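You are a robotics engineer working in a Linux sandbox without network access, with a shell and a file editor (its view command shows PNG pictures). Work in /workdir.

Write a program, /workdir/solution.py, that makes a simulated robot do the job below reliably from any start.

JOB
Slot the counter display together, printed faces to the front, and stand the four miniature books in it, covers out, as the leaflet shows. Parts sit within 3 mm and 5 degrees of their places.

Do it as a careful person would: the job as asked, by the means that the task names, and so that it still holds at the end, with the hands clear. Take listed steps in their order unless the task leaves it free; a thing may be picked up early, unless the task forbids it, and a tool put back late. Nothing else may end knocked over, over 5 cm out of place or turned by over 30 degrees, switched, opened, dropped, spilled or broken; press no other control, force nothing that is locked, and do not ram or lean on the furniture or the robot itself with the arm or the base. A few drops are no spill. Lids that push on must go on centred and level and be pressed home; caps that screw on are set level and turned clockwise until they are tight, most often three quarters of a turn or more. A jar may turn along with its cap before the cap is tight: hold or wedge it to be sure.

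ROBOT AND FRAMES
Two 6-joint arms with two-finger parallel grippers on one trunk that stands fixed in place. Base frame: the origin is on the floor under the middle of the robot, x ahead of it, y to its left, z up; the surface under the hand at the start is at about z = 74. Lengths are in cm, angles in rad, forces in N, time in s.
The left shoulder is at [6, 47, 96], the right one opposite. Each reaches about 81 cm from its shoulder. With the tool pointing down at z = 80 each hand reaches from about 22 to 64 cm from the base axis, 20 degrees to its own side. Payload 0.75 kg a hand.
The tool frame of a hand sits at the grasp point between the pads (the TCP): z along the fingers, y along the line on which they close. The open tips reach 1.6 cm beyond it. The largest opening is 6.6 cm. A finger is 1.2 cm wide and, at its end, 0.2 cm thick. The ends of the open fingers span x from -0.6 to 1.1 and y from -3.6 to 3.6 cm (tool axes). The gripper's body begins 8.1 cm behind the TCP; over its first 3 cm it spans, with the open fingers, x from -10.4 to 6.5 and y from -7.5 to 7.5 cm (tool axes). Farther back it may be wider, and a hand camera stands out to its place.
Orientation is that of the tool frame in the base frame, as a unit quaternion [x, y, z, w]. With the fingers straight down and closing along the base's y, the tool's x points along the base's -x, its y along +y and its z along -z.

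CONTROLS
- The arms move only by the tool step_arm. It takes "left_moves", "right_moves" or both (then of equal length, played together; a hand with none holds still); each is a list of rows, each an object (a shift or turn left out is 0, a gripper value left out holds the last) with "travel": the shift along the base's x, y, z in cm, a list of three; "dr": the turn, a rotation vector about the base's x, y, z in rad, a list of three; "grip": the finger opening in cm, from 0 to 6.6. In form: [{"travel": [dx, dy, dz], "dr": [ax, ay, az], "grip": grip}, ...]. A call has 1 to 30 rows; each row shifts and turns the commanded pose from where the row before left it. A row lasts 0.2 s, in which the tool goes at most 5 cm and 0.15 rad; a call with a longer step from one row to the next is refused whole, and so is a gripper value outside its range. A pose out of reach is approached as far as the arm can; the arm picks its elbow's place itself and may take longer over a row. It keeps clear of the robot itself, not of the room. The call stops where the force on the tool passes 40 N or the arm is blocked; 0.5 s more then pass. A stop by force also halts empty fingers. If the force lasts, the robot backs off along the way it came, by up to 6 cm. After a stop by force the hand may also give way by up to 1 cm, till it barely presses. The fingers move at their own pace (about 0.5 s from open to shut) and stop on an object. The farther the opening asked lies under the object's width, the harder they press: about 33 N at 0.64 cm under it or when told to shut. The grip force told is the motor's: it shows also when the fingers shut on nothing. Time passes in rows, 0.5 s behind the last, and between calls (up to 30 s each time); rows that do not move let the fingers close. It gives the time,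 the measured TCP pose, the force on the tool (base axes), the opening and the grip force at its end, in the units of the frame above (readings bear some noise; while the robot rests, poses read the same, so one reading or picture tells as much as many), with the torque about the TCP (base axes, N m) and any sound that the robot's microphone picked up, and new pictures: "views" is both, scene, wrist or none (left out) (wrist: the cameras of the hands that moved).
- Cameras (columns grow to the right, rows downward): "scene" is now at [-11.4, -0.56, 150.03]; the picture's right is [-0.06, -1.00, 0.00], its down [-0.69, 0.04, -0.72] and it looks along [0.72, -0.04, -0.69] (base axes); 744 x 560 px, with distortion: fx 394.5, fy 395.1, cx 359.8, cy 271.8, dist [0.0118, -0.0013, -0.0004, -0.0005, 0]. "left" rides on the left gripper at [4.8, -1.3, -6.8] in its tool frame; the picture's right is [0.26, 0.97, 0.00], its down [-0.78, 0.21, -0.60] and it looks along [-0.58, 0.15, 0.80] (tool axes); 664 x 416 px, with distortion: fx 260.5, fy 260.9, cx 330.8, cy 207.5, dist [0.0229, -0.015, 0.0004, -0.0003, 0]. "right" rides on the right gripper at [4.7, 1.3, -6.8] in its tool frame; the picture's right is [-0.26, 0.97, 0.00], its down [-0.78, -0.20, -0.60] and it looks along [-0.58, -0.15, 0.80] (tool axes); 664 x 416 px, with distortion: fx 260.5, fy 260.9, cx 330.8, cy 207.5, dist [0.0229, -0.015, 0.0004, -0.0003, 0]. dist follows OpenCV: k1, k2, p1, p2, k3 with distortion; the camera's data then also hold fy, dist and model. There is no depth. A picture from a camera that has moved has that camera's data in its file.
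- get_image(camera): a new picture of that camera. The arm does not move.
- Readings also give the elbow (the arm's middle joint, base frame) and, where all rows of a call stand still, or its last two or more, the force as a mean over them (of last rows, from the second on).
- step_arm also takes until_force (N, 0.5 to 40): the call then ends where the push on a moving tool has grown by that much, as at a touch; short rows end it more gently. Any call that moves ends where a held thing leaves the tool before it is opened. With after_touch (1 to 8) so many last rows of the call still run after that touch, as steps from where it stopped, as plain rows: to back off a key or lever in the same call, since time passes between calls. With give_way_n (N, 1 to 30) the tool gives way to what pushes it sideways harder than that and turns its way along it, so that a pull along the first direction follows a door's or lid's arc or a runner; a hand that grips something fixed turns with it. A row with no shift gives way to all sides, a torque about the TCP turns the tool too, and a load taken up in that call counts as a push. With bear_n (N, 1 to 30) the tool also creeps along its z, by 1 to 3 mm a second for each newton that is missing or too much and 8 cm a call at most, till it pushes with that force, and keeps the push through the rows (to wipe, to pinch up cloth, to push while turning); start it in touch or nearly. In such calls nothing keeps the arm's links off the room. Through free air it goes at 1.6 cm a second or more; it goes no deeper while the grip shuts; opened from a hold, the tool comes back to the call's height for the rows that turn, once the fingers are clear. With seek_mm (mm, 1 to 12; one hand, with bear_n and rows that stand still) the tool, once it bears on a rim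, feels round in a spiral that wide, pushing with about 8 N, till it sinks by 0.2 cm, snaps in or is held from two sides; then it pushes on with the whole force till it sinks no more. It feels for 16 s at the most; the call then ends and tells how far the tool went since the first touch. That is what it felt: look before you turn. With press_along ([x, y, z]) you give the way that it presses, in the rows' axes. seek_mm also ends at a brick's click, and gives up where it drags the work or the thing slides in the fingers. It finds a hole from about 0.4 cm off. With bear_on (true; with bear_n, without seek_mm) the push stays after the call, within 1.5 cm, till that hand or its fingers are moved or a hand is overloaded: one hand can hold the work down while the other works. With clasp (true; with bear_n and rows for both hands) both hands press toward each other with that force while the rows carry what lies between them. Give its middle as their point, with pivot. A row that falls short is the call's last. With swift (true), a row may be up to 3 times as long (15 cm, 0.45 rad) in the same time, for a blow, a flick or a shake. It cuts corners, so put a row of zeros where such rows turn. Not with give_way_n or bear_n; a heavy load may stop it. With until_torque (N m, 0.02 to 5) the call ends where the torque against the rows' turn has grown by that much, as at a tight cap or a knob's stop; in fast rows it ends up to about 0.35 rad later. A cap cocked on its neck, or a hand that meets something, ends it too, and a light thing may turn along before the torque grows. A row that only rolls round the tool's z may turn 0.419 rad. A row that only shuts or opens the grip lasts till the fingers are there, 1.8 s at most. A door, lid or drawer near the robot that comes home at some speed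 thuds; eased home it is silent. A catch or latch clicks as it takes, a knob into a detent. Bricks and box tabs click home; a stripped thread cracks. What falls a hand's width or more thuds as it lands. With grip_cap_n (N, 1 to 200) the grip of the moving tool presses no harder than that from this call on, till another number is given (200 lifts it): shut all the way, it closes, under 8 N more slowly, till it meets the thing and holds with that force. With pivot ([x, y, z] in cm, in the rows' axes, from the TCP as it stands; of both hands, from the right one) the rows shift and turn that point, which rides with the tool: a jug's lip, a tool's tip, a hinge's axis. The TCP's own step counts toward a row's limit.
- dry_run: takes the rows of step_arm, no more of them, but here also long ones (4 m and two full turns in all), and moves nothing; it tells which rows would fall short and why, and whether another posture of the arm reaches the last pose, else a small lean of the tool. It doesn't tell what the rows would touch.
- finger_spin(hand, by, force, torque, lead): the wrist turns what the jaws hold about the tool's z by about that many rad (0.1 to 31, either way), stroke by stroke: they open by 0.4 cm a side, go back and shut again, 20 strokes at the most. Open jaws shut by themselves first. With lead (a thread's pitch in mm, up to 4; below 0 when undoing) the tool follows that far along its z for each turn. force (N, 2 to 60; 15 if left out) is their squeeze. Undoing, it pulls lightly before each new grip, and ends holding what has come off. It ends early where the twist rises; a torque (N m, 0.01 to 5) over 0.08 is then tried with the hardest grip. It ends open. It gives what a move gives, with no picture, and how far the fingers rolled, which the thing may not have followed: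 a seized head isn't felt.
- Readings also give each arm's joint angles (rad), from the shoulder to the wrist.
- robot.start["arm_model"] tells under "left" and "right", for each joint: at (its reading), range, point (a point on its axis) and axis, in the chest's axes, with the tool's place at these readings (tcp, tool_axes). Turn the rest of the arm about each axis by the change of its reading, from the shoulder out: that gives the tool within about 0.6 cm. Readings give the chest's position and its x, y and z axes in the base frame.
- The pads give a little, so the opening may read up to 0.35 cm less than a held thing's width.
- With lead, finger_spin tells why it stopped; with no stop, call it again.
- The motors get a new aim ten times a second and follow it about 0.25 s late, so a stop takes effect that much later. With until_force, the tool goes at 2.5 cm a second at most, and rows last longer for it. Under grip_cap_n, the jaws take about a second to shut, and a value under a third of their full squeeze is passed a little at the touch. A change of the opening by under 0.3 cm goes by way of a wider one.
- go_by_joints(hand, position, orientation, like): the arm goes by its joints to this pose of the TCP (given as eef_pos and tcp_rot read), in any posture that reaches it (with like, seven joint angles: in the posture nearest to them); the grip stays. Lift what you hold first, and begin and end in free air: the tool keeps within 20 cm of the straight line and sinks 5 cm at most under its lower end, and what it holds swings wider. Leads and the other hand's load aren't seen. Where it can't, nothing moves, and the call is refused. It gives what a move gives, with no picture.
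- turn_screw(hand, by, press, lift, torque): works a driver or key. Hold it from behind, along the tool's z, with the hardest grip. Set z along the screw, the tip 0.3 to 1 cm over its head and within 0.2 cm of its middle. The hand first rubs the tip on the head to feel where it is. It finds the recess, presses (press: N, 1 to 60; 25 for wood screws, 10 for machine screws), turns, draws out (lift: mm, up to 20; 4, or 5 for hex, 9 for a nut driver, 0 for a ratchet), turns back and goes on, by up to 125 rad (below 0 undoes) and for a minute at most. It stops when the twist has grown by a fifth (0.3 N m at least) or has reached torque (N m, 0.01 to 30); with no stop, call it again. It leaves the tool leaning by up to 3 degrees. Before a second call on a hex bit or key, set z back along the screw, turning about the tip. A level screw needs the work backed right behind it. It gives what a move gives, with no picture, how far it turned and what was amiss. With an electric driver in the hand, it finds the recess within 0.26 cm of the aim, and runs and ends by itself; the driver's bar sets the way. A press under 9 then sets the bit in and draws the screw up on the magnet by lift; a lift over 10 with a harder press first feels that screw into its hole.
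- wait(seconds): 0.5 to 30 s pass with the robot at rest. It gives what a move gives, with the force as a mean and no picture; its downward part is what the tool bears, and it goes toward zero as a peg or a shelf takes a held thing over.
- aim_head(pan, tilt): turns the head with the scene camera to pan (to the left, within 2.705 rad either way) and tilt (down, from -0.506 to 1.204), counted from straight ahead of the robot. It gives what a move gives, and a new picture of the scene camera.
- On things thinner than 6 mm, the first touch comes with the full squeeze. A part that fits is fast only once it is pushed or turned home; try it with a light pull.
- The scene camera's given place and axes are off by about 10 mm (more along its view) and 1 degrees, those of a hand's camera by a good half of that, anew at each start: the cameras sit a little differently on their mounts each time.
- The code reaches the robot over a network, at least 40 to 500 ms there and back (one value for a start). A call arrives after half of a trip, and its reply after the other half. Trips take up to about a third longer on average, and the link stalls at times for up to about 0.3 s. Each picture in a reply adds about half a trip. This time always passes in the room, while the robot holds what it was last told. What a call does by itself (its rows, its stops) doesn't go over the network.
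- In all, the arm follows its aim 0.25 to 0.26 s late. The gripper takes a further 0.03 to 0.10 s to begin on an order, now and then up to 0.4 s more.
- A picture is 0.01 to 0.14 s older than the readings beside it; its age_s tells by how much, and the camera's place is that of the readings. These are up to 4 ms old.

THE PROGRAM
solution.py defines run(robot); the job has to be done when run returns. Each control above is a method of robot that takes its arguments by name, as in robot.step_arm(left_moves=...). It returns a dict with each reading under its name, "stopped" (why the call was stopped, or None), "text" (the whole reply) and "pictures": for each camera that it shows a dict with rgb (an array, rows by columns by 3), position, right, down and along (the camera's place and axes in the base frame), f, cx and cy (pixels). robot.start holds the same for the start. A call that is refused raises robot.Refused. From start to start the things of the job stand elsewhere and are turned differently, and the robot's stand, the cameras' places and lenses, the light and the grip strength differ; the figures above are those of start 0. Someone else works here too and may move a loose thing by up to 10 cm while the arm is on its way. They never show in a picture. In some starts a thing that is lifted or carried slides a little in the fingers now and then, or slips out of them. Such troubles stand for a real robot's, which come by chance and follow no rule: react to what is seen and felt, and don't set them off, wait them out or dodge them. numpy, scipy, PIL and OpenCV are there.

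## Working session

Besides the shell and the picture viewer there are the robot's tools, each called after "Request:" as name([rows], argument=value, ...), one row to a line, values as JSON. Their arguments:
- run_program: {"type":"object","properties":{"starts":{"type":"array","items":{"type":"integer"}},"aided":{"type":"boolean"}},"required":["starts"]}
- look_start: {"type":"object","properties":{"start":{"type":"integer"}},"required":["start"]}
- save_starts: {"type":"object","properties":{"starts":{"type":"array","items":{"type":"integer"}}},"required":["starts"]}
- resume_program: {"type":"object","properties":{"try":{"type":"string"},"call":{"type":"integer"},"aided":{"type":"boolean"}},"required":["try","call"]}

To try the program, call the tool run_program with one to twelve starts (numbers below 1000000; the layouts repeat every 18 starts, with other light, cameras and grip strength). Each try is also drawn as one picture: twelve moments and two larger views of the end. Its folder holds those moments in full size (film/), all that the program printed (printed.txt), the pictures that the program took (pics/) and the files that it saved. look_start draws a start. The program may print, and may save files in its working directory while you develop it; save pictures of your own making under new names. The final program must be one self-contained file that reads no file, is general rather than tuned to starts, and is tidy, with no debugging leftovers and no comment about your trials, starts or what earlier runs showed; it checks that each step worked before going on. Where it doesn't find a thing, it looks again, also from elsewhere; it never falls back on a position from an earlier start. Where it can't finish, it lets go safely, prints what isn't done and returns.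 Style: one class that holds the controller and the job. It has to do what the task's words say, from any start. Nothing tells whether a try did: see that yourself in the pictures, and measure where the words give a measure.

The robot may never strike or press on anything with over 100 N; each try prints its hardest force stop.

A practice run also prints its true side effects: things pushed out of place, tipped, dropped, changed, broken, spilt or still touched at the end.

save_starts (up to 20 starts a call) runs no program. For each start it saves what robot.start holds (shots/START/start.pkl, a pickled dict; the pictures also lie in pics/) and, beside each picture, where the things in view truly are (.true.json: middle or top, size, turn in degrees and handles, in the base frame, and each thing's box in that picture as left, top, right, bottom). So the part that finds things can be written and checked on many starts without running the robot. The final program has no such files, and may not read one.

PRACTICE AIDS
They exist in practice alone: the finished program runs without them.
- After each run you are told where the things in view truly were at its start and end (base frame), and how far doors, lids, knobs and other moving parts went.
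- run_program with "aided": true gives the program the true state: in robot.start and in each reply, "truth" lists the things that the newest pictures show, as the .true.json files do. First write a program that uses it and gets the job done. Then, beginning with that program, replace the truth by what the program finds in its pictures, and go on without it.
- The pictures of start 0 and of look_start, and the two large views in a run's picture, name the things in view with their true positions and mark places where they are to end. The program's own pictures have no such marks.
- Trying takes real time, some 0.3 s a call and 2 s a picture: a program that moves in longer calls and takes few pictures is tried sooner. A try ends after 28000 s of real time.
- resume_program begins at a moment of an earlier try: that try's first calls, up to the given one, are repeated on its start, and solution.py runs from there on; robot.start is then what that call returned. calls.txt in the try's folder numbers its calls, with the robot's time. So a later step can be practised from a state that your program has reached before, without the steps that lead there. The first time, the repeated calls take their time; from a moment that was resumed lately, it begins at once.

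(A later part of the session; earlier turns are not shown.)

```bash
cd /workdir; sed -n 231,500p src/g_core.py; cat src/h_stock.py
```

```text
        lengths = np.linalg.norm((nodes[:, None] - nodes) * [4, 4, 3, 1, 1.5, 1], axis=2) + 0.15
        checked = np.zeros(lengths.shape, bool)
        for _ in range(500):
            onward, way = dijkstra(lengths, indices=1, return_predecessors=True)[1], [0]
            while way[-1] > 1 or len(way) == 1:
                way.append(onward[way[-1]])
            if way[-1] < 0:
                break
            legs = list(zip(way, way[1:]))
            for a, b in sorted(legs, key=min):
                checked[a, b] = checked[a, b] or clear(joint_line(hand.arm, nodes[a], nodes[b], 1.5)).all()
                if not checked[a, b]:
                    lengths[a, b] = lengths[b, a] = 0
                    break
            else:
                return np.vstack([joint_line(hand.arm, nodes[a], nodes[b], 2.4 if hand.held else 3.6) for a, b in legs])
        return None

    def travel(self, hand, pose, gap=None, make_room=True):
        """Takes the tool to a pose through free air.  The other hand gives way if it has to."""
        angles, room = self.angles_for(hand, pose)
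        if room[0] < 0:
            raise RuntimeError(f"the {hand.name} hand cannot reach")
        path = self.route(hand, angles[0])
        if path is None and make_room and not self.other(hand).held:
            self.park(self.other(hand), False)
            path = self.route(hand, angles[0])
        if path is None:
            raise RuntimeError(f"the {hand.name} hand finds no free way")
        meant = path[-1] + hand.sag
        self.play(hand, path, gap)
        self.reckon_aim(hand, meant - hand.angles)

    def park(self, hand, make_room=True):
        """Takes a hand out to the side, from where it looks at the table's middle."""
        pose = shift(32, 38 * hand.side, 101) @ turn(z=-62 * hand.side) @ turn(y=-33) @ DOWN
        if np.abs(difference(pose, self.pose(hand.name))[:3]).max() > 2:
            self.travel(hand, pose, OPEN, make_room)

    # ------------------------------------------------------------ looking

    def mask(self, view, camera, own=None, tools=None):
        """Marks where the robot hides things in a view."""
        hulls = []
        for hand in self.hands.values():
            tool, angles = (tools or {}).get(hand.name, (self.pose(hand.name), hand.angles))
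            hulls += [carry(tool, part) for sign in (1, -1) for part in finger_points(hand.gap, sign)]
            if hand.name != own:
                hulls += [box_corners(box) for box in [(tool, *box) for box in HAND_BOXES] + limb_boxes(hand.arm, angles)]
        view.hidden = cv2.dilate(hull_mask(view, [carry(inverse(camera), hull) for hull in hulls]), np.ones((7, 7)))

    def look(self, *cameras):
        views = []
        for camera in cameras:
            picture = self.robot.get_image(camera=camera)["pictures"][camera]
            if camera not in self.whites:
                self.whites[camera] = table_white(picture)
            view = develop(picture, self.whites[camera])
            view.front = self.front
            if camera == "scene":
                view.camera, view.aside = camera, 1.5
                self.frames.setdefault(camera, frame(camera_pose(picture)))
            else:
                view.camera, view.aside, view.gap = camera + " eye", 2.0, self.hands[camera].gap
            self.mask(view, self.pose(view.camera), camera)
            self.lenses[camera] = Record(size=view.size, focal=view.focal, centre=view.centre, dist=view.dist)
            views.append(view)
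        return views

    def doubt(self, name):
        """How far a thing may be from where it was last seen.  The sides are free to lean till the back ties them."""
        parent = self.frames[name].parent
        if name in [hand.held for hand in self.hands.values()]:
            return HOLD_DOUBT if name in CARDS else CLAMP_DOUBT
        if name in self.done:
            return NUDGE_DOUBT if name not in CARDS else SEAT_DOUBT if "back" in self.done else LEANING_DOUBT
        if name in CARDS and parent:
            return RACK_DOUBT if parent in HOLDERS else LANDING_DOUBT
        return STAND_DOUBT if name in STANDS else SMALL_DOUBT

    def borne_out(self, name, result):
        """Whether a fit found enough of a thing's edges.

        A card may also be vouched for by what it stands in, and the step, which is
        as pale as the table, by the one picture that shows it best."""
        parent = self.frames[name].parent
        if name == "step" and parent is None and result.best[name] > 0.58:
            return True
        need = (0.36 if name in CARDS or parent else 0.4 if name == "plinth" else 0.5) * 0.9 ** min(self.setbacks, 3)
        group = [other for other in self.group(parent) if other in result.count] if parent in STANDS else [name]
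        together = np.average([result.share[other] for other in group], weights=[result.count[other] + 1 for other in group])
        return result.count[name] >= 10 and result.share[name] >= (0.6 * need if name in CARDS and together > 0.45 else need)

    def refit(self, views, names, others=(), scale=1.0):
        """Fits the hands that took the views, and these things, to the pictures, and tells which things show.

        The others only help to place the cameras.  Where the first of the things
        is not borne out, nothing is changed."""
        free, held = {}, [hand.held for hand in self.hands.values()]
        for view in views:
            if view.camera == "scene":
                free["scene"] = HAND_DOUBT / 2
            else:
                free[self.frames[view.camera].parent] = HAND_DOUBT
        cameras, movers = list(free), {name: self.frames[name].parent if name in held else name for name in [*names, *others]}
        for name in sorted(movers, key=lambda name: len(lineage(self.frames, name))):
            free[movers[name]] = self.doubt(name) * (1 if name in self.done or name in CARDS and name not in held else scale)
        before = {name: self.frames[name].pose for name in free}
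        result = fit(self.frames, views, list(movers), free)
        result.shown = [name for name in movers if self.borne_out(name, result)]
        kept = cameras + [movers[name] for name in names if name in result.shown or name in STANDS] if names[0] in result.shown else []
        votes = {name: [facing_vote(self.frames, view, name) for view in views] for name in result.shown
                 if kept and name in self.votes and self.frames[name].parent is None and not (name == "plinth" and self.done)}
        for name in free:
            if name not in kept:
                self.frames[name].pose = before[name]
            elif name in HANDS:
                self.learn_offsets(self.hands[name], result.sigma[name])
        for name in self.done if kept else ():
            if name in CARDS and result.count.get(name, 0) >= 60:
                (self.gone.add if result.share[name] < 0.16 else self.gone.discard)(name)
        for name, cast_votes in votes.items():
            self.votes[name] += np.dot(cast_votes, np.abs(cast_votes))
            if self.votes[name] < 0:
                self.frames[name].pose = self.frames[name].pose @ turn(z=180)
                self.votes[name] *= -1
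        return result

    def group(self, name):
        """A thing and all that stands in it."""
        return [name] + [other for other, part in self.frames.items() if part.parent == name]

    def ground(self, spots, *but):
        """The height of the table, or of a holder's board, at these spots."""
        heights = np.full(len(spots), TABLE_Z)
        for holder in HOLDERS:
            if holder in self.frames and holder not in but:
                inside = np.abs(carry(inverse(self.pose(holder)), spots))[:, :2] < self.shapes[holder].high[:2]
                heights[inside.all(1)] += BOARD
        return heights

    def find(self, name, views, xs=(24, 68), ys=(-60, 52)):
        """Searches the views for a thing that stands upright, and tells whether it is there."""
        self.frames.setdefault(name, frame(np.eye(4), None, self.shapes[name]))
        for card, (holder, pose) in RACKS.items():
            if holder == name:
                self.frames.setdefault(card, frame(pose, holder, self.shapes[card]))
        group = self.group(name)
        pieces = [(self.shapes[part], inverse(self.pose(name)) @ self.pose(part)) for part in group]
        yaws = np.arange(-130, -49, 5) if name in HOLDERS else np.arange(0, 180 if len(group) == 1 and name not in BOOKS else 360, 12)
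        found = search(self.frames, views, pieces, np.array([turn(z=yaw) for yaw in yaws]), xs, ys,
                       lambda spots: self.ground(spots, name))
        boxes = self.boxes([other for other in self.things(*group) if other in RACKS])
        first, best = {part: self.frames[part].pose for part in group}, (0.55, None)
        for match, pose in found:
            if match < 0.6 * found[0][0] or clearance(shift(z=0.5) @ pose, self.shapes[name].rim, boxes)[0] < 0:
                continue
            self.frames[name].pose = pose
            free = {part: self.doubt(part) * (2.5 if part == name else 1) for part in group}
            free[name][2:5] = 0
            result = fit(self.frames, views, group, free)
            merit = result.share[name] + 0.5 * match
            if result.count[name] >= 8 and merit > best[0]:
                best = merit, {part: self.frames[part].pose for part in group}
            for part in group:
                self.frames[part].pose = first[part]
        for part, pose in (best[1] or {}).items():
            self.frames[part].pose = pose
        if name in self.votes and len(group) == 1:
            self.votes[name] = 0.0
        return best[1] is not None

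    def share_seen(self, hand, angles, points):
        """What share of the points a hand's camera would see at these joint angles."""
        tool, lens = self.tool_at(hand, angles)[0], self.lenses[hand.name]
        camera = tool @ self.frames[hand.eye].pose
        self.mask(lens, camera, hand.name, {hand.name: (tool, angles)})
        seen = carry(inverse(camera), points)
        bodies = [(self.frames[name].shape, inverse(camera) @ self.pose(name)) for name in self.things()]
        pixels = project(lens, seen)
        return np.mean(within(lens, pixels, 12) & (lookup(lens.hidden, pixels[:, None])[:, 0] == 0)
                       & (cast(bodies, camera, seen / seen[:, 2:])[0] > seen[:, 2] - 1))

    def watch(self, hand, points, azimuth, elevation=38, distance=23, busy=()):
        """Takes a hand to where its camera sees these points, as nearly as may be from the given side.

        busy are joint angles that the other arm is going to pass through."""
        other, eye, middle = self.other(hand), self.frames[hand.eye].pose, np.mean(points, 0)
        sight = eye[:3, :3] @ [0, -0.16, 0.987]
        upright = np.eye(4)
        upright[:3, :3] = Rotation.align_vectors([[0, 0, -1], [0, 1, 0]], [sight, [0, 1, 0]], [100, 1])[0].as_matrix()
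        ways = np.array(list(product(range(-100, 101, 20), (-12, 0, 12, 24), range(-160, 161, 40), (0, 4, 9, 15))))
        costs = np.abs(ways) @ [1 / 22, 1 / 12, 1 / 90, 1 / 5]
        poses = np.tile(shift(*middle), (len(ways), 1, 1))
        poses[:, :3, :3] = Rotation.from_euler("ZYZ", ways[:, :3] + [azimuth + 180, elevation - 90, 0], degrees=True).as_matrix()
        poses = poses @ upright
        poses[:, :3, 3] -= np.einsum("nij,nj->ni", poses[:, :3, :3], eye[:3, 3] + np.outer(distance + ways[:, 3], sight))
        angles, room = self.angles_for(hand, poses)
        fixed = self.boxes(self.things()) + BODY
        moving = [box for row in [other.angles, *busy] for box in self.arm_boxes(other, row)] if len(busy) else []
        order = np.array([number for number in np.argsort(costs) if room[number] > 1.5], int)
        best, least, tried = None, np.inf, 0
        for chosen in np.array_split(order, len(order) // 30 + 1):
            if not len(chosen) or costs[chosen[0]] > least or tried > 30:
                break
            free = np.minimum(self.room_along(hand, angles[chosen], fixed) + 0.5, self.room_along(hand, angles[chosen], moving))
            for number in chosen[free > 3]:
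                if costs[number] < least:
                    tried += 1
                    cost = costs[number] + 7 * (1 - self.share_seen(hand, angles[number], points))
                    if cost < least:
                        best, least = poses[number], cost
        if best is None:
            raise RuntimeError(f"the {hand.name} hand finds no place to look from")
        if np.abs(difference(best, self.pose(hand.name)) * [1, 1, 1, 20, 20, 20]).max() > 2:
            self.travel(hand, best, OPEN)

    # ------------------------------------------------------------ taking stock

    def inspect(self, name, *cameras):
        """Looks at a thing and at what it stands in or goes into, and tells whether it is about where it was."""
        views, root = self.look(*cameras), lineage(self.frames, name)[-1]
        names = list(dict.fromkeys([name] + self.group("plinth" if root in HANDS else root)))
        others = [other for other in self.things(*names) if "scene" in cameras and (
            other in STANDS or np.linalg.norm(difference(self.pose(other), self.pose(name))[:2]) < 18)]
        return any(name in self.refit(views, names, others, scale).shown for scale in (1, 3))

    def calibrate(self):
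        """Finds how each hand's camera sits, from the outline of its fingers."""
        for hand in self.hands.values():
            views = self.look(hand.name)
            first = develop(self.robot.start["pictures"][hand.name], self.whites[hand.name])
            first.camera, first.aside, first.gap = hand.eye, 2.0, self.robot.start[hand.name + "_finger_gap"]
            result = fit(self.frames, [first, *views], [hand.name],
                         {hand.eye: spread(0.5, 0.5, 0.5, 0.45, 0.45, 0.45)}, (1, 0.4, 0.15))
            if result.share[hand.name] < 0.4:
                raise RuntimeError(f"the {hand.name} camera does not show its fingers")

    def anchor(self, views, names):
        """Fits all three cameras to the things, and then shifts the whole to where the hands are read."""
        read = np.array([self.pose(name)[:2, 3] for name in HANDS]) @ [1, 1j]
        fit(self.frames, views[:1], names, {"scene": spread(1, 1, 1.5, 1, 1, 1), **{name: self.doubt(name) for name in names}})
        for name, view in zip(HANDS, views[1:]):
            fit(self.frames, [view], names, {name: spread(1.2, 1.2, 0.6, 2, 2, 2)}, (1, 0.5, 0.2))
        result = fit(self.frames, views, names, {**dict.fromkeys(("scene",) + HANDS, 2 * HAND_DOUBT),
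                                                 **{name: self.doubt(name) for name in names}})
        seen = np.array([self.pose(name)[:2, 3] for name in HANDS]) @ [1, 1j]
        angle = np.angle((read[0] - read[1]) / (seen[0] - seen[1]))
        move = read.mean() - seen.mean() * np.exp(1j * angle)
        for part in self.frames.values():
            if part.parent is None:
                part.pose = twist([move.real, move.imag, 0, 0, 0, angle]) @ part.pose
        for name in HANDS:
            self.learn_offsets(self.hands[name], result.sigma[name])

    def seek(self, name, views):
        """Searches for a thing near where it was and then everywhere, if need be from other places."""
        x, y = self.pose(name)[:2, 3] if name in self.frames else (0, 0)
        for side in (14, 34, None):
            for area in [((x - 12, x + 12), (y - 12, y + 12))] * bool(x) + [()]:
                if self.find(name, views, *area) and name in self.refit(views, self.group(name), self.things(*self.group(name))).shown:
                    return views
            if side is None:
                raise RuntimeError(f"the {name} is not to be seen")
            for hand in self.hands.values():
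                if not hand.held:
                    self.watch(hand, [(42, side * hand.side, TABLE_Z)], 180 - 50 * hand.side, 55, 36)
            views = self.look("scene", *HANDS)
            self.refit(views, [stand for stand in STANDS if stand != name])

    def survey(self):
        """Finds everything, and how the cameras truly sit.  Each new try looks with the head turned otherwise."""
        self.frames.pop("scene", None)
        self.whites.clear()
        self.note(self.robot.aim_head(pan=(0.0, 0.2, -0.2)[self.setbacks % 3], tilt=0.85 + 0.1 * (self.setbacks % 2)))
        for hand in self.hands.values():
            here = self.pose(hand.name)
            self.slide(hand, shift(-2, 3 * hand.side, max(0, 102 - here[2, 3])) @ here, 2, OPEN)
        for hand in self.hands.values():
            self.park(hand)
        self.calibrate()
        views = self.look("scene", *HANDS)
        for name in STANDS:
            if not self.find(name, views[:1], ys=RANGES[name]):
                raise RuntimeError(f"the {name} is not to be seen")
        self.anchor(views, list(STANDS + CARDS))
        self.front = table_front(views[0], self.pose("scene"))
        for view in views:
            view.front = self.front
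        for name in ("step",) + BOOKS:
            if not self.find(name, views):
                views = self.seek(name, views)
        self.refit(views, self.things())

    def take_stock(self):
        """Stands back, and searches anew for whatever is no longer where it was."""
        for hand in self.hands.values():
            if not hand.held:
                self.park(hand)
        views = self.look("scene", *HANDS)
        names = sorted(self.things(), key=lambda name: name not in HOLDERS)
        result = self.refit(views, names)
        for name in names:
            if self.frames[name].parent is None and result.count[name] >= 10 and name not in result.shown:
                views = self.seek(name, views)
```

```bash
cd /workdir; cat src/i_take.py src/j_fit.py
```

```text
    # ------------------------------------------------------------ taking and letting go

    def hand_room(self, hand, poses, gap, boxes):
        """How far the arm is from its limits, and the hand from the boxes, at poses of the tool."""
        (angles, room), boxes = self.angles_for(hand, poses), boxes + BODY
        return room, np.minimum.reduce([clearance(poses, HAND_SKIN, boxes) - 0.3, clearance(poses, finger_skin(gap), boxes),
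                                        forearm_room(hand.arm, angles, boxes) - 0.5])

    def choose(self, hand, name, goal, entries=(LIFT,), ways=None):
        """The best grasp for taking a part and setting it down at the goal.  A cost over 100 rules it out.

        entries are poses that the part passes, in the goal's axes.  After a trouble, grasps that are
        not yet tried come first.  The step's ends are alike, so its own axes may be turned round."""
        boxes = self.boxes(self.things(name))
        best, halves = Record(cost=np.inf), (0, 180) if name == "step" and self.frames[name].parent is None else (0,)
        for (cost, *grips), half in product(ways or grasps(name, self.shapes[name]), halves):
            key = name, grips[0].tobytes()
            cost += 1.5 * self.grasps_used[key] * bool(self.setbacks)
            for place, passes, grip, gap in zip((self.pose(name) @ turn(z=half), goal), ((LIFT,), entries), grips, OPENINGS[name]):
                if cost < best.cost:
                    poses = place @ np.array([grip, grip @ shift(z=-APPROACH), *(pose @ grip for pose in passes)])
                    room, clear = (values.min() for values in self.hand_room(hand, poses, gap, boxes))
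                    cost += max(3 - room, 0) + 3 * max(1.5 - room, 0) + 4 * max(0.8 - clear, 0)
                    cost += 100 * (room < 0.3 or clear < 0.1)
            if cost < best.cost:
                best = Record(cost=cost, taking=grips[0], carrying=grips[1], half=half, key=key)
        self.frames[name].pose = self.frames[name].pose @ turn(z=best.half)
        return best

    def expect(self, name, *cameras):
        before = self.pose(name)
        if not self.inspect(name, *cameras) or abs(difference(self.pose(name), before)[5]) > 25 * DEG:
            raise RuntimeError(f"the {name} is not where it was")
        if self.gone:
            raise RuntimeError(f"the {min(self.gone)} is no longer in its place")

    def reach(self, hand, name, grasp, gap, depth, slack):
        """Brings the open fingers to a grasp on a thing, looking on the way.

        depth is how far before the grasp the fingertips pass the thing's outside."""
        def tool(back):
            return self.pose(name) @ grasp @ shift(z=-back)

        self.travel(hand, tool(APPROACH), gap)
        self.expect(name, hand.name, "scene")
        near = min(depth + 0.6, APPROACH - RUN_UP)
        self.stroke(hand, tool(near + RUN_UP), tool(near))
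        self.expect(name, hand.name, "scene")
        if np.any(self.miss(hand, tool(near), [(0, 0, TIP)], tool(0)) > slack):
            self.settle(hand, tool(near + RUN_UP), tool(near), slack)
        self.stroke(hand, tool(near + RUN_UP), tool(0), free=False)

    def holding(self, hand, name):
        """Whether the shut fingers stand as far apart as they do on this part."""
        width = 0.3 if name in CARDS else 5.6 if name in BOOKS else 4.0
        return max(0.4 * width, width - 0.5) < hand.gap < width + 0.3

    def take(self, hand, name, grasp):
        """Grasps a part and lifts it out of its place."""
        if grasp.cost > 100:
            raise RuntimeError(f"there is no way to grasp the {name}")
        shape = self.shapes[name]
        self.grasps_used[grasp.key] += 1
        depth = min((shape.high[2] - carry(grasp.taking, [0, 0, TIP])[2]) / -grasp.taking[2, 2], 3.3)
        self.reach(hand, name, grasp.taking, OPENINGS[name][0], depth, (0.25, 0.15, 0.3))
        self.set_gap(hand, 0.0)
        if not self.holding(hand, name):
            self.let_go(hand, OPENINGS[name][0])
            raise RuntimeError(f"the fingers missed the {name}")
        rise = shift(*self.pose(name)[:3, 2] * 2.5)
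        hand.held = name
        self.frames[hand.hold].pose = shift(z=TIP - 0.3)
        self.frames[name].parent = hand.hold
        self.frames[name].pose = inverse(grasp.carrying @ self.frames[hand.hold].pose)
        self.slide(hand, rise @ self.pose(hand.name), 0.6, free=False)

    def tool_for(self, hand, pose):
        """The pose of the tool that puts the held part at this pose."""
        return pose @ inverse(self.pose(hand.held)) @ self.pose(hand.name)

    def let_go(self, hand, gap, parent=None):
        """Opens the fingers and draws them back."""
        self.send(hand, [hand.aim, self.slack_aim(hand)])
        if hand.held:
            attach(self.frames, hand.held, parent)
        hand.held = hand.errand = None
        self.set_gap(hand, gap)
        self.slide(hand, self.pose(hand.name) @ shift(z=-APPROACH), 1.0, free=False)

    def put(self, hand, goal):
        """Stands the held part at a free place."""
        name, hand.errand = hand.held, goal
        self.travel(hand, self.tool_for(hand, shift(z=3) @ goal))
        self.expect(name, hand.name, "scene")
        for height in (1, -0.15):
            self.stroke(hand, self.tool_for(hand, shift(z=2.5) @ goal), self.tool_for(hand, shift(z=height) @ goal), free=height > 0)
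        self.let_go(hand, OPEN)
        self.stand_upright(name, goal[2, 3])

    def stand_upright(self, name, height):
        """Notes that a part has come to stand level at this height."""
        middle = self.frames[name].pose @ shift(z=self.shapes[name].high[2] / 2)
        self.frames[name].pose = shift(*middle[:2, 3], height) @ turn(z=yaw_of(middle))

    def free_places(self, name, yaws):
        """Places on level ground where a part could stand, the nearest first."""
        shape, here = self.shapes[name], self.pose(name)[:3, 3]
        spots = here + corners(np.arange(-20, 21, 2), np.arange(-20, 21, 2), [0])
        spots = spots[(spots[:, 0] > max(30, self.front + shape.high[0] + 1.5)) & (spots[:, 0] < 56)]
        spots[:, 2] = self.ground(spots)
        poses = np.array([shift(*spot) @ turn(z=yaw) for spot in spots[np.argsort(np.hypot(*(spots - here)[:, :2].T))] for yaw in yaws])
        base = corners(*zip(shape.low, shape.high))
        level = np.array([np.ptp(self.ground(carry(pose, base))) == 0 for pose in poses])
        return poses[level & (clearance(shift(z=1.3) @ poses, shape.rim, self.boxes(self.things(name)), 0) > 1.2)]

    def set_aside(self, hand):
        """Stands the held part at the nearest free place where the hand has room."""
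        goals = self.free_places(hand.held, yaw_of(self.pose(hand.held)) + np.array([0, -30, 30, -60, 60]))
        for goal in goals:
            poses = self.tool_for(hand, np.array([goal, shift(z=3) @ goal]))
            if np.min(self.hand_room(hand, np.vstack([poses, poses @ shift(z=-APPROACH)]), OPEN, self.boxes(self.things()))) > 1.5:
                return self.put(hand, goal)
        raise RuntimeError(f"there is no free place for the {hand.held}")

    # ------------------------------------------------------------ the plinth

    def plinth_room(self, poses, *but):
        boxes = self.boxes(self.things(*self.group("plinth"), *but))
        return clearance(poses, self.shapes["plinth"].rim, boxes, 0)

    def work_place(self):
        """Where the plinth is best worked on: well on the table and in reach, between the holders, and facing the left arm."""
        between = np.mean([self.pose(name)[1, 3] for name in HOLDERS])
        spots = corners(max(36, self.front + SUPPORT) + np.arange(3), between + np.arange(-8, 8.1, 0.5), [TABLE_Z])
        poses = np.array([shift(*spot) @ turn(z=WORK_YAW) for spot in spots])
        reach = np.linalg.norm((spots - self.hands["right"].arm.points[1])[:, :2], axis=1)
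        merit = (4 * np.minimum(self.plinth_room(poses, "step"), 2.2) - 0.7 * np.maximum(reach - 57, 0)
                 - np.abs(spots[:, :2] - [max(36, self.front + SUPPORT + 2), -6]) @ [0.4, 0.3])
        return poses[np.argmax(merit)]

    def plinth_path(self, goal):
        """The roomiest of a few ways to push the plinth over the table to the goal."""
        start = self.pose("plinth")
        x, y, yaw = *start[:2, 3], yaw_of(start)
        paths = []
        for stops in ([(*goal[:2, 3], yaw)], [(x, goal[1, 3], yaw), (*goal[:2, 3], yaw)], [], [(x, goal[1, 3], yaw_of(goal))]):
            poses = [start] + [shift(a, b, TABLE_Z) @ turn(z=angle) for a, b, angle in stops] + [goal]
            path = np.vstack([line(a, b, 1.0) for a, b in zip(poses, poses[1:])])
            room = self.plinth_room(path, "step")
            paths.append((np.maximum(2 - room, 0).dot(np.maximum(2 - room, 0)) + 0.02 * len(path), path))
        return min(paths, key=lambda entry: entry[0])[1]

    def shelve_step(self):
        """Takes the step out of the plinth's way, to a free place on the cross panels' holder."""
        hand = self.hands["right"]
        self.take(hand, "step", self.choose(hand, "step", self.pose("cross holder") @ SHELF))
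        self.put(hand, self.pose("cross holder") @ SHELF)

    def drag(self, path):
        """Pinches an end of the plinth, one fingertip in its slot, and takes it along the path as far as the arm can."""
        start, boxes, gap = self.pose("plinth"), self.boxes(self.things("plinth")), 2.9
        best = (0, None)
        for hand, end, along, tilt, across in product(self.hands.values(), (1, -1), (0, -4, 4), (0, -20, 20), (90, -90)):
            grasp = pinch((end * (7.6 + gap / 2), along, 1.5), tilt, 0, across=across)
            poses = np.array([start, *path]) @ grasp
            angles, room = self.angles_for(hand, poses)
            able = ((np.minimum(room, self.angles_for(hand, poses @ shift(z=-APPROACH))[1]) > 1.5)
                    & (np.abs(np.diff(angles, axis=0, prepend=angles[:1])).max(1) < 1))
            cost = abs(along) / 2 + abs(tilt) / 4
            if np.append(able, False).argmin() - cost + 10 > best[0]:
                for back in (0, APPROACH):
                    able &= self.hand_room(hand, poses @ shift(z=-back), gap, boxes)[1] > 0.8
                count = np.append(able, False).argmin() - 1
                merit = count - cost + 10 * (count == len(path))
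                if count > 0 and merit > best[0]:
                    best = merit, (hand, grasp, count)
        if best[1] is None:
            raise RuntimeError("the plinth cannot be reached")
        hand, grasp, count = best[1]
        self.reach(hand, "plinth", grasp, gap, 0.5, (0.4, 0.09, 0.25))
        for radius in (0.2, 0.35, None):
            if self.miss(hand, self.pose("plinth") @ grasp, [(0, 0, TIP)], start)[2] < 0.3:
                self.set_gap(hand, 0.0)
                break
            if radius:
                self.wiggle(hand, (0, 0, TIP), radius, 0.1)
        if 1.9 < hand.gap < 2.6 and np.abs(difference(self.pose("plinth"), start)[:3]).max() < 1.5:
            moves = path[:count] @ inverse(self.pose("plinth"))
            self.play(hand, self.path_for(hand, shift(z=0.1) @ moves @ self.pose(hand.name)), free=False)
            self.frames["plinth"].pose = path[count - 1]
        self.let_go(hand, 2.7)
        self.expect("plinth", hand.name, "scene")

    def set_plinth(self):
        """Brings the plinth to where both hands reach all of it."""
        goal = self.work_place()
        for attempt in range(7):
            off = difference(goal, self.pose("plinth"))
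            if np.hypot(*off[:2]) < 1.3 + 0.1 * attempt and abs(off[5]) < (5.5 + 0.5 * attempt) * DEG:
                return
            path = self.plinth_path(goal)
            shelved = np.linalg.norm(difference(self.pose("cross holder") @ SHELF, self.pose("step"))[:3]) < 1.5
            if not shelved and clearance(path, self.shapes["plinth"].rim, self.boxes(["step"]), 0).min() < 2.5:
                self.shelve_step()
            else:
                self.drag(path)
        raise RuntimeError("the plinth does not come to its place")

    # ------------------------------------------------------------ fitting the parts in

    def seat(self, name):
        return self.pose("plinth") @ SEATS[name]

    def worker(self, name):
        return self.hands["left" if name in SIDES + BOOKS else "right"]

    def stand_by(self, hand, name, grasp):
        """Takes the other hand to where it sees a part go into its seat."""
        seat, entry = self.seat(name), GATES[name][0]
        tools = [shift(z=rise) @ seat @ grasp @ shift(z=-back) for rise, back in ((0, 0), (entry + 2, 0), (0, APPROACH))]
        wide = min(self.shapes[name].high[0], 7.5)
        points = carry(seat, corners(np.linspace(-wide, wide, 5), [0], np.linspace(entry * 0.4, entry + 3, 3)))
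        azimuth = yaw_of(self.pose("plinth")) - (90 if hand.name == "right" else 0) + (0, -25, 25)[self.setbacks % 3]
        self.watch(self.other(hand), points, azimuth, busy=self.angles_for(hand, np.array(tools))[0])

    def foot(self, hand):
        """The two ends of the held part's foot, in the tool's axes."""
        wide = min(self.shapes[hand.held].high[0], 7.5)
        return carry(inverse(self.pose(hand.name)) @ self.pose(hand.held), [(-wide, 0, 0), (wide, 0, 0)])

    def offsets(self, name):
        """How far the two ends of a part's foot are from their places, in the seat's axes."""
        wide = min(self.shapes[name].high[0], 7.5)
        ends = np.array([(-wide, 0, 0), (wide, 0, 0)])
        return carry(inverse(self.seat(name)) @ self.pose(name), ends) - ends

    def berth(self, name, height):
        """The pose at this height over its seat in which a part is in line with those that stand there.

        The middle panel keeps a little to the front till it has passed the step's edge."""
        seat = self.seat(name)
        if name == "header":
            back = inverse(seat) @ self.pose("back")
            return seat @ shift(-back[0, 3]) @ back @ shift(z=15 + height)
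        if name not in CROSSES + ("step",):
            return seat @ shift(z=height)
        crossing = (SEATS[name][1, 3], 0, min(height, GATES[name][0]) + 1.4)
        left, right = (carry(inverse(seat) @ self.pose(side), crossing) for side in SIDES)
        middle = (left + right)[:2] / 2 - [0, 0.12 * (name == "middle" and height > 5)]
        return seat @ shift(*middle, height) @ turn(z=np.arctan2(*(right - left)[1::-1]) / DEG)

    def over(self, hand, height):
        return self.tool_for(hand, self.berth(hand.held, height))

    def height(self, name):
        """How high over its seat the higher end of a part's foot is."""
        return self.offsets(name)[:, 2].max()

    def astray(self, hand):
        """How far the held part's foot is out of line, along and across."""
        level = self.offsets(hand.held)[:, 2].mean()
        return self.miss(hand, self.over(hand, level), self.foot(hand), self.seat(hand.held))[:2]

    def line_up(self, hand, start, height):
        """Brings the held part into line at this height, as both hands' cameras see it."""
        name = hand.held
        slack = np.array(SLACKS[name])
        for _ in range(3):
            self.settle(hand, self.over(hand, start), self.over(hand, height), [*slack, 0.3], self.foot(hand), self.seat(name))
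            self.expect(name, *HANDS)
            if np.all(self.astray(hand) < slack + 0.1) and np.ptp(self.offsets(name)[:, 2]) < 0.3:
                return

    def push(self, hand, start, end, aside=(0, 0)):
        """Lowers the held part in one stroke, and works it down where it catches on an edge."""
        name, middle = hand.held, self.foot(hand).mean(0)
        aim = shift(*self.seat(name)[:2, :2] @ aside)
        self.stroke(hand, aim @ self.over(hand, start), aim @ self.over(hand, end), middle, free=False)
        for radius in (0.25, 0.35):
            if self.height(name) > end + 0.25 and np.all(self.astray(hand) < 0.42):
                self.wiggle(hand, middle, radius, 0.2)
        self.expect(name, *HANDS)

    def thread(self, hand):
        """Takes the held part through each of the narrow places over its seat."""
        name, ceiling = hand.held, np.inf
        for gate in GATES[name]:
            for attempt in range(7):
                start = min(gate + 0.45 + RUN_UP, max(ceiling, gate + 1.2))
                if self.height(name) < gate - 0.3:
                    break
                if attempt == 6:
                    raise RuntimeError(f"the {name} does not go in")
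                if attempt or gate == GATES[name][0]:
                    self.line_up(hand, start, gate + 0.45)
                else:
                    start = self.height(name)
                self.push(hand, start, gate - 0.6)
            ceiling = gate - 0.4

    def sidle(self, hand):
        """Takes the step in between the sides, which may lean.

        It goes in askew, so that one back corner comes first and eases its side outward."""
        middle = (inverse(self.seat("step")) @ self.berth("step", 10))[0, 3]
        way = (-1 if middle > 0 else 1) * (-1) ** self.setbacks

        def tool(aside, height, yaw):
            return self.tool_for(hand, self.seat("step") @ shift(middle + way * aside, 0, height) @ turn(z=way * yaw) @ shift(y=-2))

        self.settle(hand, tool(-0.5, 14.6, 6), tool(-0.5, 13, 6), 0.22, self.foot(hand), self.seat("step"))
        self.expect("step", *HANDS)
        for stops in ([(-0.5, 10.9, 6)], [(0.4, 10.9, 6), (0.4, 8.7, 6)], [(-middle * way, 7.8, 0)]):
            for stop in stops:
                self.slide(hand, tool(*stop), 0.35, free=False)
            self.expect("step", *HANDS)
            if self.height("step") > stops[-1][1] + 0.85:
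                raise RuntimeError("the step does not go in")

    def entering(self, name):
        """Whether a part is over its seat and between the others."""
        offsets = self.offsets(name)
        return np.abs(offsets[:, :2]).max() < 3.5 and offsets[:, 2].min() < GATES[name][0] + 1

    def porch(self, name):
        """Where a part waits before it goes in, in its seat's axes."""
        return shift(0, -2 * (name not in CARDS), GATES[name][0] + 2)

    def grasp_for(self, name):
        entries = [self.porch(name) @ turn(z=yaw) for yaw in ((-7, 7) if name == "step" else (0,))]
        return self.choose(self.worker(name), name, self.seat(name) @ shift(z=DROPS.get(name, 0)), entries)

    def cramped(self, hand):
        """Whether the held part has slid so far in the fingers that the hand has no room at its seat."""
        tool = self.over(hand, DROPS.get(hand.held, 0))
        return np.min(self.hand_room(hand, tool[None], OPENINGS[hand.held][1], self.boxes(self.things()))) < -0.15

    def fetch(self, name):
        """Takes a part and holds it over its seat."""
        hand = self.worker(name)
        if hand.held and name not in CARDS and self.cramped(hand):
            self.set_aside(hand)
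        if not hand.held:
            grasp = self.grasp_for(name)
            self.stand_by(hand, name, grasp.carrying)
            self.take(hand, name, grasp)
        if not self.entering(name):
            self.travel(hand, self.tool_for(hand, self.seat(name) @ self.porch(name)))
        self.stand_by(hand, name, inverse(self.pose(name)) @ self.pose(hand.name))
        self.expect(name, *HANDS)
        if name not in CARDS and self.cramped(hand):
            raise RuntimeError(f"the {name} has slid in the fingers")
        return hand

    def lower(self, hand):
        """Takes the held part from its last narrow place down to its seat.  A cross panel may slide the last of the way by itself."""
        name = hand.held
        if name in CARDS:
            self.push(hand, self.height(name), DROPS.get(name, -0.1))
        else:
            if self.height(name) > 3:
                self.slide(hand, self.over(hand, 2), 0.6, free=False)
            self.line_up(hand, 2, 0.5)
            aside = np.zeros(2)
            for attempt in range(5):
                self.push(hand, 2, -0.1, aside)
                if np.linalg.norm(self.offsets(name).mean(0)[:2] * ((0.6, 1.3) if name == "step" else 1)) < 0.12 + 0.015 * attempt:
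                    break
                aside -= 0.6 * self.offsets(name).mean(0)[:2]
        if self.height(name) > (min(GATES[name][-1] - 0.6, 3) if name in CROSSES else 0.4):
            raise RuntimeError(f"the {name} does not go home")

    def land(self, name):
        """Looks whether a card that was let go over its seat has slid home or still hangs."""
        views, found = self.look(*HANDS), []
        for pose in (SEATS[name], self.frames[name].pose):
            self.frames[name].pose = pose
            result = self.refit(views, self.group("plinth"))
            found.append((result.share[name], self.frames[name].pose))
        self.frames[name].pose = max(found, key=lambda entry: entry[0])[1]

    def fault(self, name):
        """How far (cm) a part that has been let go is from its place; 5 degrees count as 0.3."""
        if self.frames[name].parent != "plinth":
            return np.inf
        offsets = self.offsets(name)
        if name in CARDS:
            return max(0.8 * self.height(name), abs(offsets[:, 0].mean()) * (name == "header"))
        if name == "step":
            return np.abs(offsets * [0.8, 1.2, 0.8]).max()
        return max(np.linalg.norm(offsets.mean(0)), 0.06 * abs(wrap(yaw_of(self.pose(name)) - yaw_of(self.seat(name)))))

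    def seated(self, name):
        """Whether a part is in its place.  After each try, less is asked of it."""
        return self.fault(name) < min(0.145 + 0.035 * self.tries[name] + 0.05 * (name in CARDS), 0.3)

    def fit_in(self, name):
        """Puts a part in its place, and looks whether it stays there."""
        if self.tries[name] >= 5:
            raise RuntimeError(f"the {name} does not stay in its place")
        hand = self.fetch(name)
        if name != "step":
            self.thread(hand)
        elif self.height(name) > 7:
            self.sidle(hand)
        self.lower(hand)
        self.let_go(hand, OPENINGS[name][1], "plinth")
        self.tries[name] += 1
        if name not in CARDS:
            self.stand_upright(name, SEATS[name][2, 3])
        elif self.height(name) > 0.6:
            self.land(name)
        self.expect(name, *HANDS)
        self.setbacks = 0

    def tick_off(self, name):
        """Counts a part as done.  One that stands in slots can do no more than lean."""
        self.done.append(name)
        if name in SIDES + CROSSES:
            self.frames[name].pose = SEATS[name] @ turn(x=rotvec(inverse(SEATS[name]) @ self.frames[name].pose)[0] / DEG)
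```

```bash
cd /workdir; cat src/k_books.py src/l_job.py src/z_run.py; cat harness.py d5.py
```

```text
    # ------------------------------------------------------------ the books

    def check_facing(self, name):
        """Looks at a book's narrow sides till it is plain which of them is the spine."""
        hand = self.worker(name)
        for side in (1, -1):
            if self.votes[name] < 0.5:
                pose = self.pose(name) @ turn(z=0 if self.pose(name)[1, 0] * side > 0 else 180)
                self.watch(hand, carry(pose, corners([2.9], [0], [2, 4, 6, 8])), yaw_of(pose))
                if not self.inspect(name, hand.name, "scene"):
                    raise RuntimeError(f"the {name} is not where it was")

    def turn_book(self, names):
        """Stands one of these books so that it can be taken from the side of its cover."""
        best = Record(cost=100)
        for name in names:
            hand, first = self.worker(name), self.frames[name].pose
            ways = grasps(name, self.shapes[name], (-10, 10, 0, -25, 25), 2.3)
            if self.choose(hand, name, first, ways=ways).cost > best.cost:
                continue
            for number, goal in enumerate(self.free_places(name, (-100, -125))[:40]):
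                self.frames[name].pose = goal
                cost = self.grasp_for(name).cost + number / 10
                self.frames[name].pose = first
                if cost < best.cost:
                    grasp = self.choose(hand, name, goal, ways=ways)
                    if cost + grasp.cost < best.cost:
                        best = Record(cost=cost + grasp.cost, name=name, grasp=grasp, goal=goal)
        if best.cost == 100:
            raise RuntimeError("none of the books can be reached")
        self.take(hand, best.name, best.grasp)
        self.put(hand, best.goal)
        self.expect(best.name, hand.name, "scene")

    def next_book(self, names):
        """The book that is easiest to put in, the left ones first.  Where none can be as it stands, one is turned."""
        for name in names:
            self.check_facing(name)
        for _ in range(4):
            costs = [self.grasp_for(name).cost + 0.3 * SEATS[name][0, 3] + 1.1 - 3 * bool(self.frames[name].parent) for name in names]
            if min(costs) < 90:
                return names[np.argmin(costs)]
            self.turn_book([name for name in names if self.frames[name].parent is None])
        raise RuntimeError("none of the books can be reached")

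    def review(self):
        """Looks at the books once more from above their covers, and takes those off the list that have moved."""
        hand, plinth = self.hands["left"], self.pose("plinth")
        tops = np.vstack([carry(self.seat(name), corners([-2.8, 2.8], [-1.1], [8.3])) for name in BOOKS])
        self.watch(hand, tops, yaw_of(plinth) - 90 + (0, -20, 20)[self.setbacks % 3], 50, 17)
        unseen = {name for name in BOOKS if not self.inspect(name, *HANDS)}
        self.gone = self.gone - set(BOOKS) | unseen
        if self.gone:
            raise RuntimeError(f"the {min(self.gone)} is not to be seen in its place")
        self.done = [name for name in self.done if name not in BOOKS or self.fault(name) < 0.25 or self.seated(name)]

    # ------------------------------------------------------------ the job

    def assemble(self):
        """Goes on with the leaflet's steps from where they stand."""
        for hand in self.hands.values():
            if hand.errand is not None:
                self.put(hand, hand.errand)
        if not self.done and not self.hands["left"].held:
            self.set_plinth()
        while True:
            waiting = [name for name in ORDER if name not in self.done]
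            if not waiting:
                self.review()
                if len(self.done) == len(ORDER):
                    return
            elif seated := [name for name in waiting if self.seated(name)]:
                self.tick_off(seated[0])
            else:
                self.fit_in(self.hands["left"].held or self.next_book(waiting) if waiting[0] in BOOKS else waiting[0])

    def recover(self):
        """Takes the hands out of the work after a trouble, and looks how things stand."""
        self.note(self.robot.wait(seconds=1))
        for hand in self.hands.values():
            if hand.held and not self.holding(hand, hand.held):
                self.let_go(hand, OPENINGS[hand.held][1], "plinth" if self.entering(hand.held) else None)
            elif hand.held and self.entering(hand.held):
                rise = GATES[hand.held][0] + 2 - self.offsets(hand.held)[:, 2].min()
                self.slide(hand, shift(z=rise) @ self.pose(hand.name), 0.6, free=False)
            elif self.room_along(hand, hand.angles, self.boxes(self.things()))[0] < 0.6:
                self.slide(hand, shift(z=3) @ self.pose(hand.name) @ shift(z=0 if hand.held else -2), 0.6, free=False)
        self.take_stock()

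    def withdraw(self):
        """Sets down whatever is still held, and takes the hands clear."""
        for hand in self.hands.values():
            with suppress(RuntimeError, self.robot.Refused):
                if hand.held:
                    self.set_aside(hand)
                self.park(hand)

    def work(self):
        """Does the whole job, goes on after troubles, and says how it ended."""
        surveyed = False
        for _ in range(25):
            try:
                if not surveyed:
                    self.survey()
                    surveyed, self.setbacks = True, 0
                else:
                    self.recover()
                self.assemble()
                break
            except (RuntimeError, self.robot.Refused) as trouble:
                print("Trouble:", trouble)
                self.setbacks += 1
                if self.setbacks > 6:
                    break
        self.withdraw()
        missing = [name for name in ORDER if name not in self.done or name in self.gone]
        print("Not in place: " + ", ".join(missing) if missing else "The display is assembled and the books are in it.")


def run(robot):
    Assembler(robot).work()
import sys, pickle, glob, time, copy, os, traceback
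np.set_printoptions(precision=2, suppress=True, linewidth=200)
NAMES={'display plinth':'plinth','front lip':'lip','middle panel':'middle','back panel':'back','card step':'step','header sign':'header','side panel holder':'side holder','cross panel holder':'cross holder'}
REC=open('rec.pkl','wb')
def pack(r):
    r=dict(r); r['pictures']={c:dict(p,rgb=cv2.imencode('.png',p['rgb'])[1]) for c,p in (r.get('pictures') or {}).items()}
    return r
class Tap:
    def __init__(s,robot): s.r=robot; s.start=robot.start; s.Refused=robot.Refused; s.n=0; s.last=robot.start; s.truth=[]; pickle.dump(('start',{},pack(robot.start)),REC)
    def __getattr__(s,k):
        f=getattr(s.r,k)
        def g(**kw):
            r=f(**kw); s.n+=1
            if 'left_joint angles' in r: s.last=r
            else: s.pic=r
            pickle.dump((k,kw,pack(r)),REC); REC.flush()
            if r.get('truth'): s.truth=r['truth']
            return r
        return g
LOG=open('log.txt','w'); _print=print
def log(*a):
    _print(*a,file=LOG); LOG.flush()
class Dev(Assembler):
    def __init__(s,robot):
        s.shots=0
        tap=Tap(robot)
        if robot.start['time']>0:
            ang=np.array(robot.start['left_joint angles']+robot.start['right_joint angles'])
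            near=[f for f in glob.glob('/workdir/runs/*/ck_*.pkl') if abs(float(f.split('_')[-1][:-4])/robot.start['time']-1)<.05]
            f=min(near,key=lambda f:np.abs(pickle.load(open(f,'rb'))['_ang']-ang).max()); d=pickle.load(open(f,'rb'))
            print('resumed',f)
            s.__dict__.update(d); s.robot=tap; tap.n=d['_n']; s.shapes=make_shapes()
            for k,p in s.frames.items():
                if p.shape: p.shape=s.shapes[k]
            s.note(robot.start)
        else: super().__init__(tap)
    def say(s,*a): log('[%d %.0fs]'%(s.robot.n,s.robot.last['time']),*a)
    def lite(s): return {k:frame(p.pose.copy(),p.parent,bool(p.shape)) for k,p in s.frames.items()}
    def checkpoint(s,tag):
        d={k:v for k,v in s.__dict__.items() if k not in('robot','shapes')}
        d['frames']=s.lite(); d['_n']=s.robot.n; d['_ang']=s.robot.last['left_joint angles']+s.robot.last['right_joint angles']
        pickle.dump(d,open('ck_%03d_%s_%.1f.pkl'%(s.robot.n,tag.replace(' ','-'),s.robot.last['time']),'wb'))
        s.say('== checkpoint',tag)
    def truth_of(s,name):
        c=[t for t in s.robot.truth if NAMES.get(t['name'],t['name'].split()[0])==name or (name in SIDES and t['name']=='side panel')]
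        if not c: return None
        mid=s.pose(name)@shift(z=s.shapes[name].high[2]/2)
        return min(c,key=lambda t:np.linalg.norm(t['centre']-mid[:3,3]))
    def error(s,name,ref=None):
        t=s.truth_of(name)
        if not t: return '-'
        mid=s.pose(name)@shift(z=s.shapes[name].high[2]/2)
        e=mid[:3,3]-t['centre']; a=wrap(yaw_of(mid)-t['yaw']-(90 if name in SIDES+BOOKS else 0))
        return '%s %.1f'%(e,a)
    def look(s,*c):
        views=super().look(*c)
        for v in views: v.call=s.robot.n
        return views
    def refit(s,views,names,*a,**k):
        before=s.lite(); t=time.time()
        r=super().refit(views,names,*a,**k)
        s.shots+=1
        s.say('  fit#%d'%s.shots,'+'.join(v.camera.split()[0] for v in views),' '.join('%s %d/%.2f'%(n,r.count[n],r.share[n]) for i,n in enumerate(names) if i==0 or r.count[n]>=25 and r.share[n]<.5),
              'moved',untwist(inverse(placed(before,names[0]))@s.pose(names[0]))*[1,1,1,1/DEG,1/DEG,1/DEG],'err',s.error(names[0]),'%.1fs'%(time.time()-t))
        V=[]
        for v in views:
            d={k:x for k,x in v.__dict__.items() if k not in('colours','maps','rgb','hidden')}
            d['png']=cv2.imencode('.png',v.rgb.astype('u1'))[1]; d['hid']=cv2.imencode('.png',v.hidden)[1]; V.append(d)
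        pickle.dump(dict(views=V,before=before,after=s.lite(),names=names,args=(a,k),truth=s.robot.truth),open('fit_%03d.pkl'%s.shots,'wb'))
        return r
    def stock(s):
        for n in s.things(): s.say('   ',n,s.pose(n)[:3,3],round(yaw_of(s.pose(n))),'err',s.error(n),'vote %.2f'%s.votes[n] if n in s.votes else '')
    def stroke(s,hand,start,end,point=(0,0,TIP),free=True):
        super().stroke(hand,start,end,point,free)
        ax=s.seat(hand.held) if hand.held else end
        d=(carry(s.pose(hand.name),point)-carry(end,point))@ax[:3,:3]
        s.say('   stroke' if free else '   THRUST',hand.name[0],'miss',d,'rot',(rotvec(s.pose(hand.name)[:3,:3]@end[:3,:3].T)@ax[:3,:3]/DEG).round(1))
    def set_gap(s,hand,gap):
        super().set_gap(hand,gap); s.say('  gap',hand.name,gap,'->',hand.gap)
    def take(s,hand,name,g):
        s.say('TAKE',name,'cost %.1f tilt %.0f'%(g.cost,np.arccos(-g.taking[2,2])/DEG)); super().take(hand,name,g)
    def drag(s,path):
        s.say('DRAG',s.pose('plinth')[:2,3],round(yaw_of(s.pose('plinth'))),'to',path[-1][:2,3]); super().drag(path)
    def true_offset(s,name):
        t,p=s.truth_of(name),s.truth_of('plinth')
        if not t or not p: return '-'
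        P=shift(*p['centre'])@turn(z=p['yaw'])@shift(z=-1)
        c=carry(inverse(P@SEATS[name]),t['centre'])-[0,0,s.shapes[name].high[2]/2]
        return '%s yaw %.0f tilt %s'%(c,wrap(t['yaw']+(90 if name in SIDES+BOOKS else 0)-yaw_of(P@SEATS[name])),t['tilt'])
    def report(s,name,tag):
        o=inverse(s.seat(name))@s.pose(name); h=s.shapes[name].high[2]/2
        s.say(tag,name,'ends',*s.offsets(name),'lean %.1f'%(rotvec(o)/DEG)[0],'mid',carry(o,[0,0,h])-[0,0,h],'true',s.true_offset(name),'Fz',s.robot.last[s.worker(name).name+'_force'][2])
    def line_up(s,hand,*a):
        super().line_up(hand,*a); s.report(hand.held,' LINED')
    def slide(s,hand,pose,*a,**k):
        super().slide(hand,pose,*a,**k)
        if hand.held=="step" and s.entering("step"): s.say("   slid",*s.offsets("step"),"miss",difference(s.pose(hand.name),pose)*[1,1,1,57,57,57])
    def reckon_aim(s,hand,lag):
        a=hand.aim.copy(); super().reckon_aim(hand,lag)
        if np.abs(a-hand.aim).max()>.002: s.say("   reckon",hand.name,((hand.aim-a)*1000).round())
    def wiggle(s,hand,*a):
        super().wiggle(hand,*a); s.say('   wiggle',a[1],*(s.offsets(hand.held) if hand.held else ()))
    def push(s,hand,start,end,*a):
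        r=super().push(hand,start,end,*a); s.report(hand.held,' PUSHED to %.2f'%end); return r
    def survey(s):
        if s.robot.start['time']==0:
            super().survey(); s.stock()
    def set_plinth(s):
        super().set_plinth(); s.checkpoint('plinth')
    def recover(s):
        s.say('RECOVER'); super().recover(); s.stock()
    def check_facing(s,name):
        v=s.votes[name]; super().check_facing(name); s.say('  facing',name,'%.2f->%.2f'%(v,s.votes[name]),s.error(name))
    def put(s,hand,goal):
        s.say('PUT',hand.held,goal[:3,3],round(yaw_of(goal))); super().put(hand,goal)
    def fit_in(s,name):
        super().fit_in(name); s.report(name,'FREE fault %.2f'%s.fault(name)); s.checkpoint(name)
    def review(s):
        super().review()
        for n in BOOKS: s.report(n,'REVIEW fault %.2f'%s.fault(n))
    def withdraw(s):
        super().withdraw(); s.look('scene')
        for n in ORDER:
            if n in s.frames and s.frames[n].parent=='plinth': s.say('END',n,'fault %.2f'%s.fault(n),'true',s.true_offset(n))
def print(*a):
    log('!!',*a); _print(*a)
    if sys.exc_info()[0]: log('!! at',[f.name for f in traceback.extract_tb(sys.exc_info()[2]) if f.name!='g'][1:])
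def run(robot):
    try: Dev(robot).work()
    except Exception as e: log(traceback.format_exc()); _print(repr(e))
```

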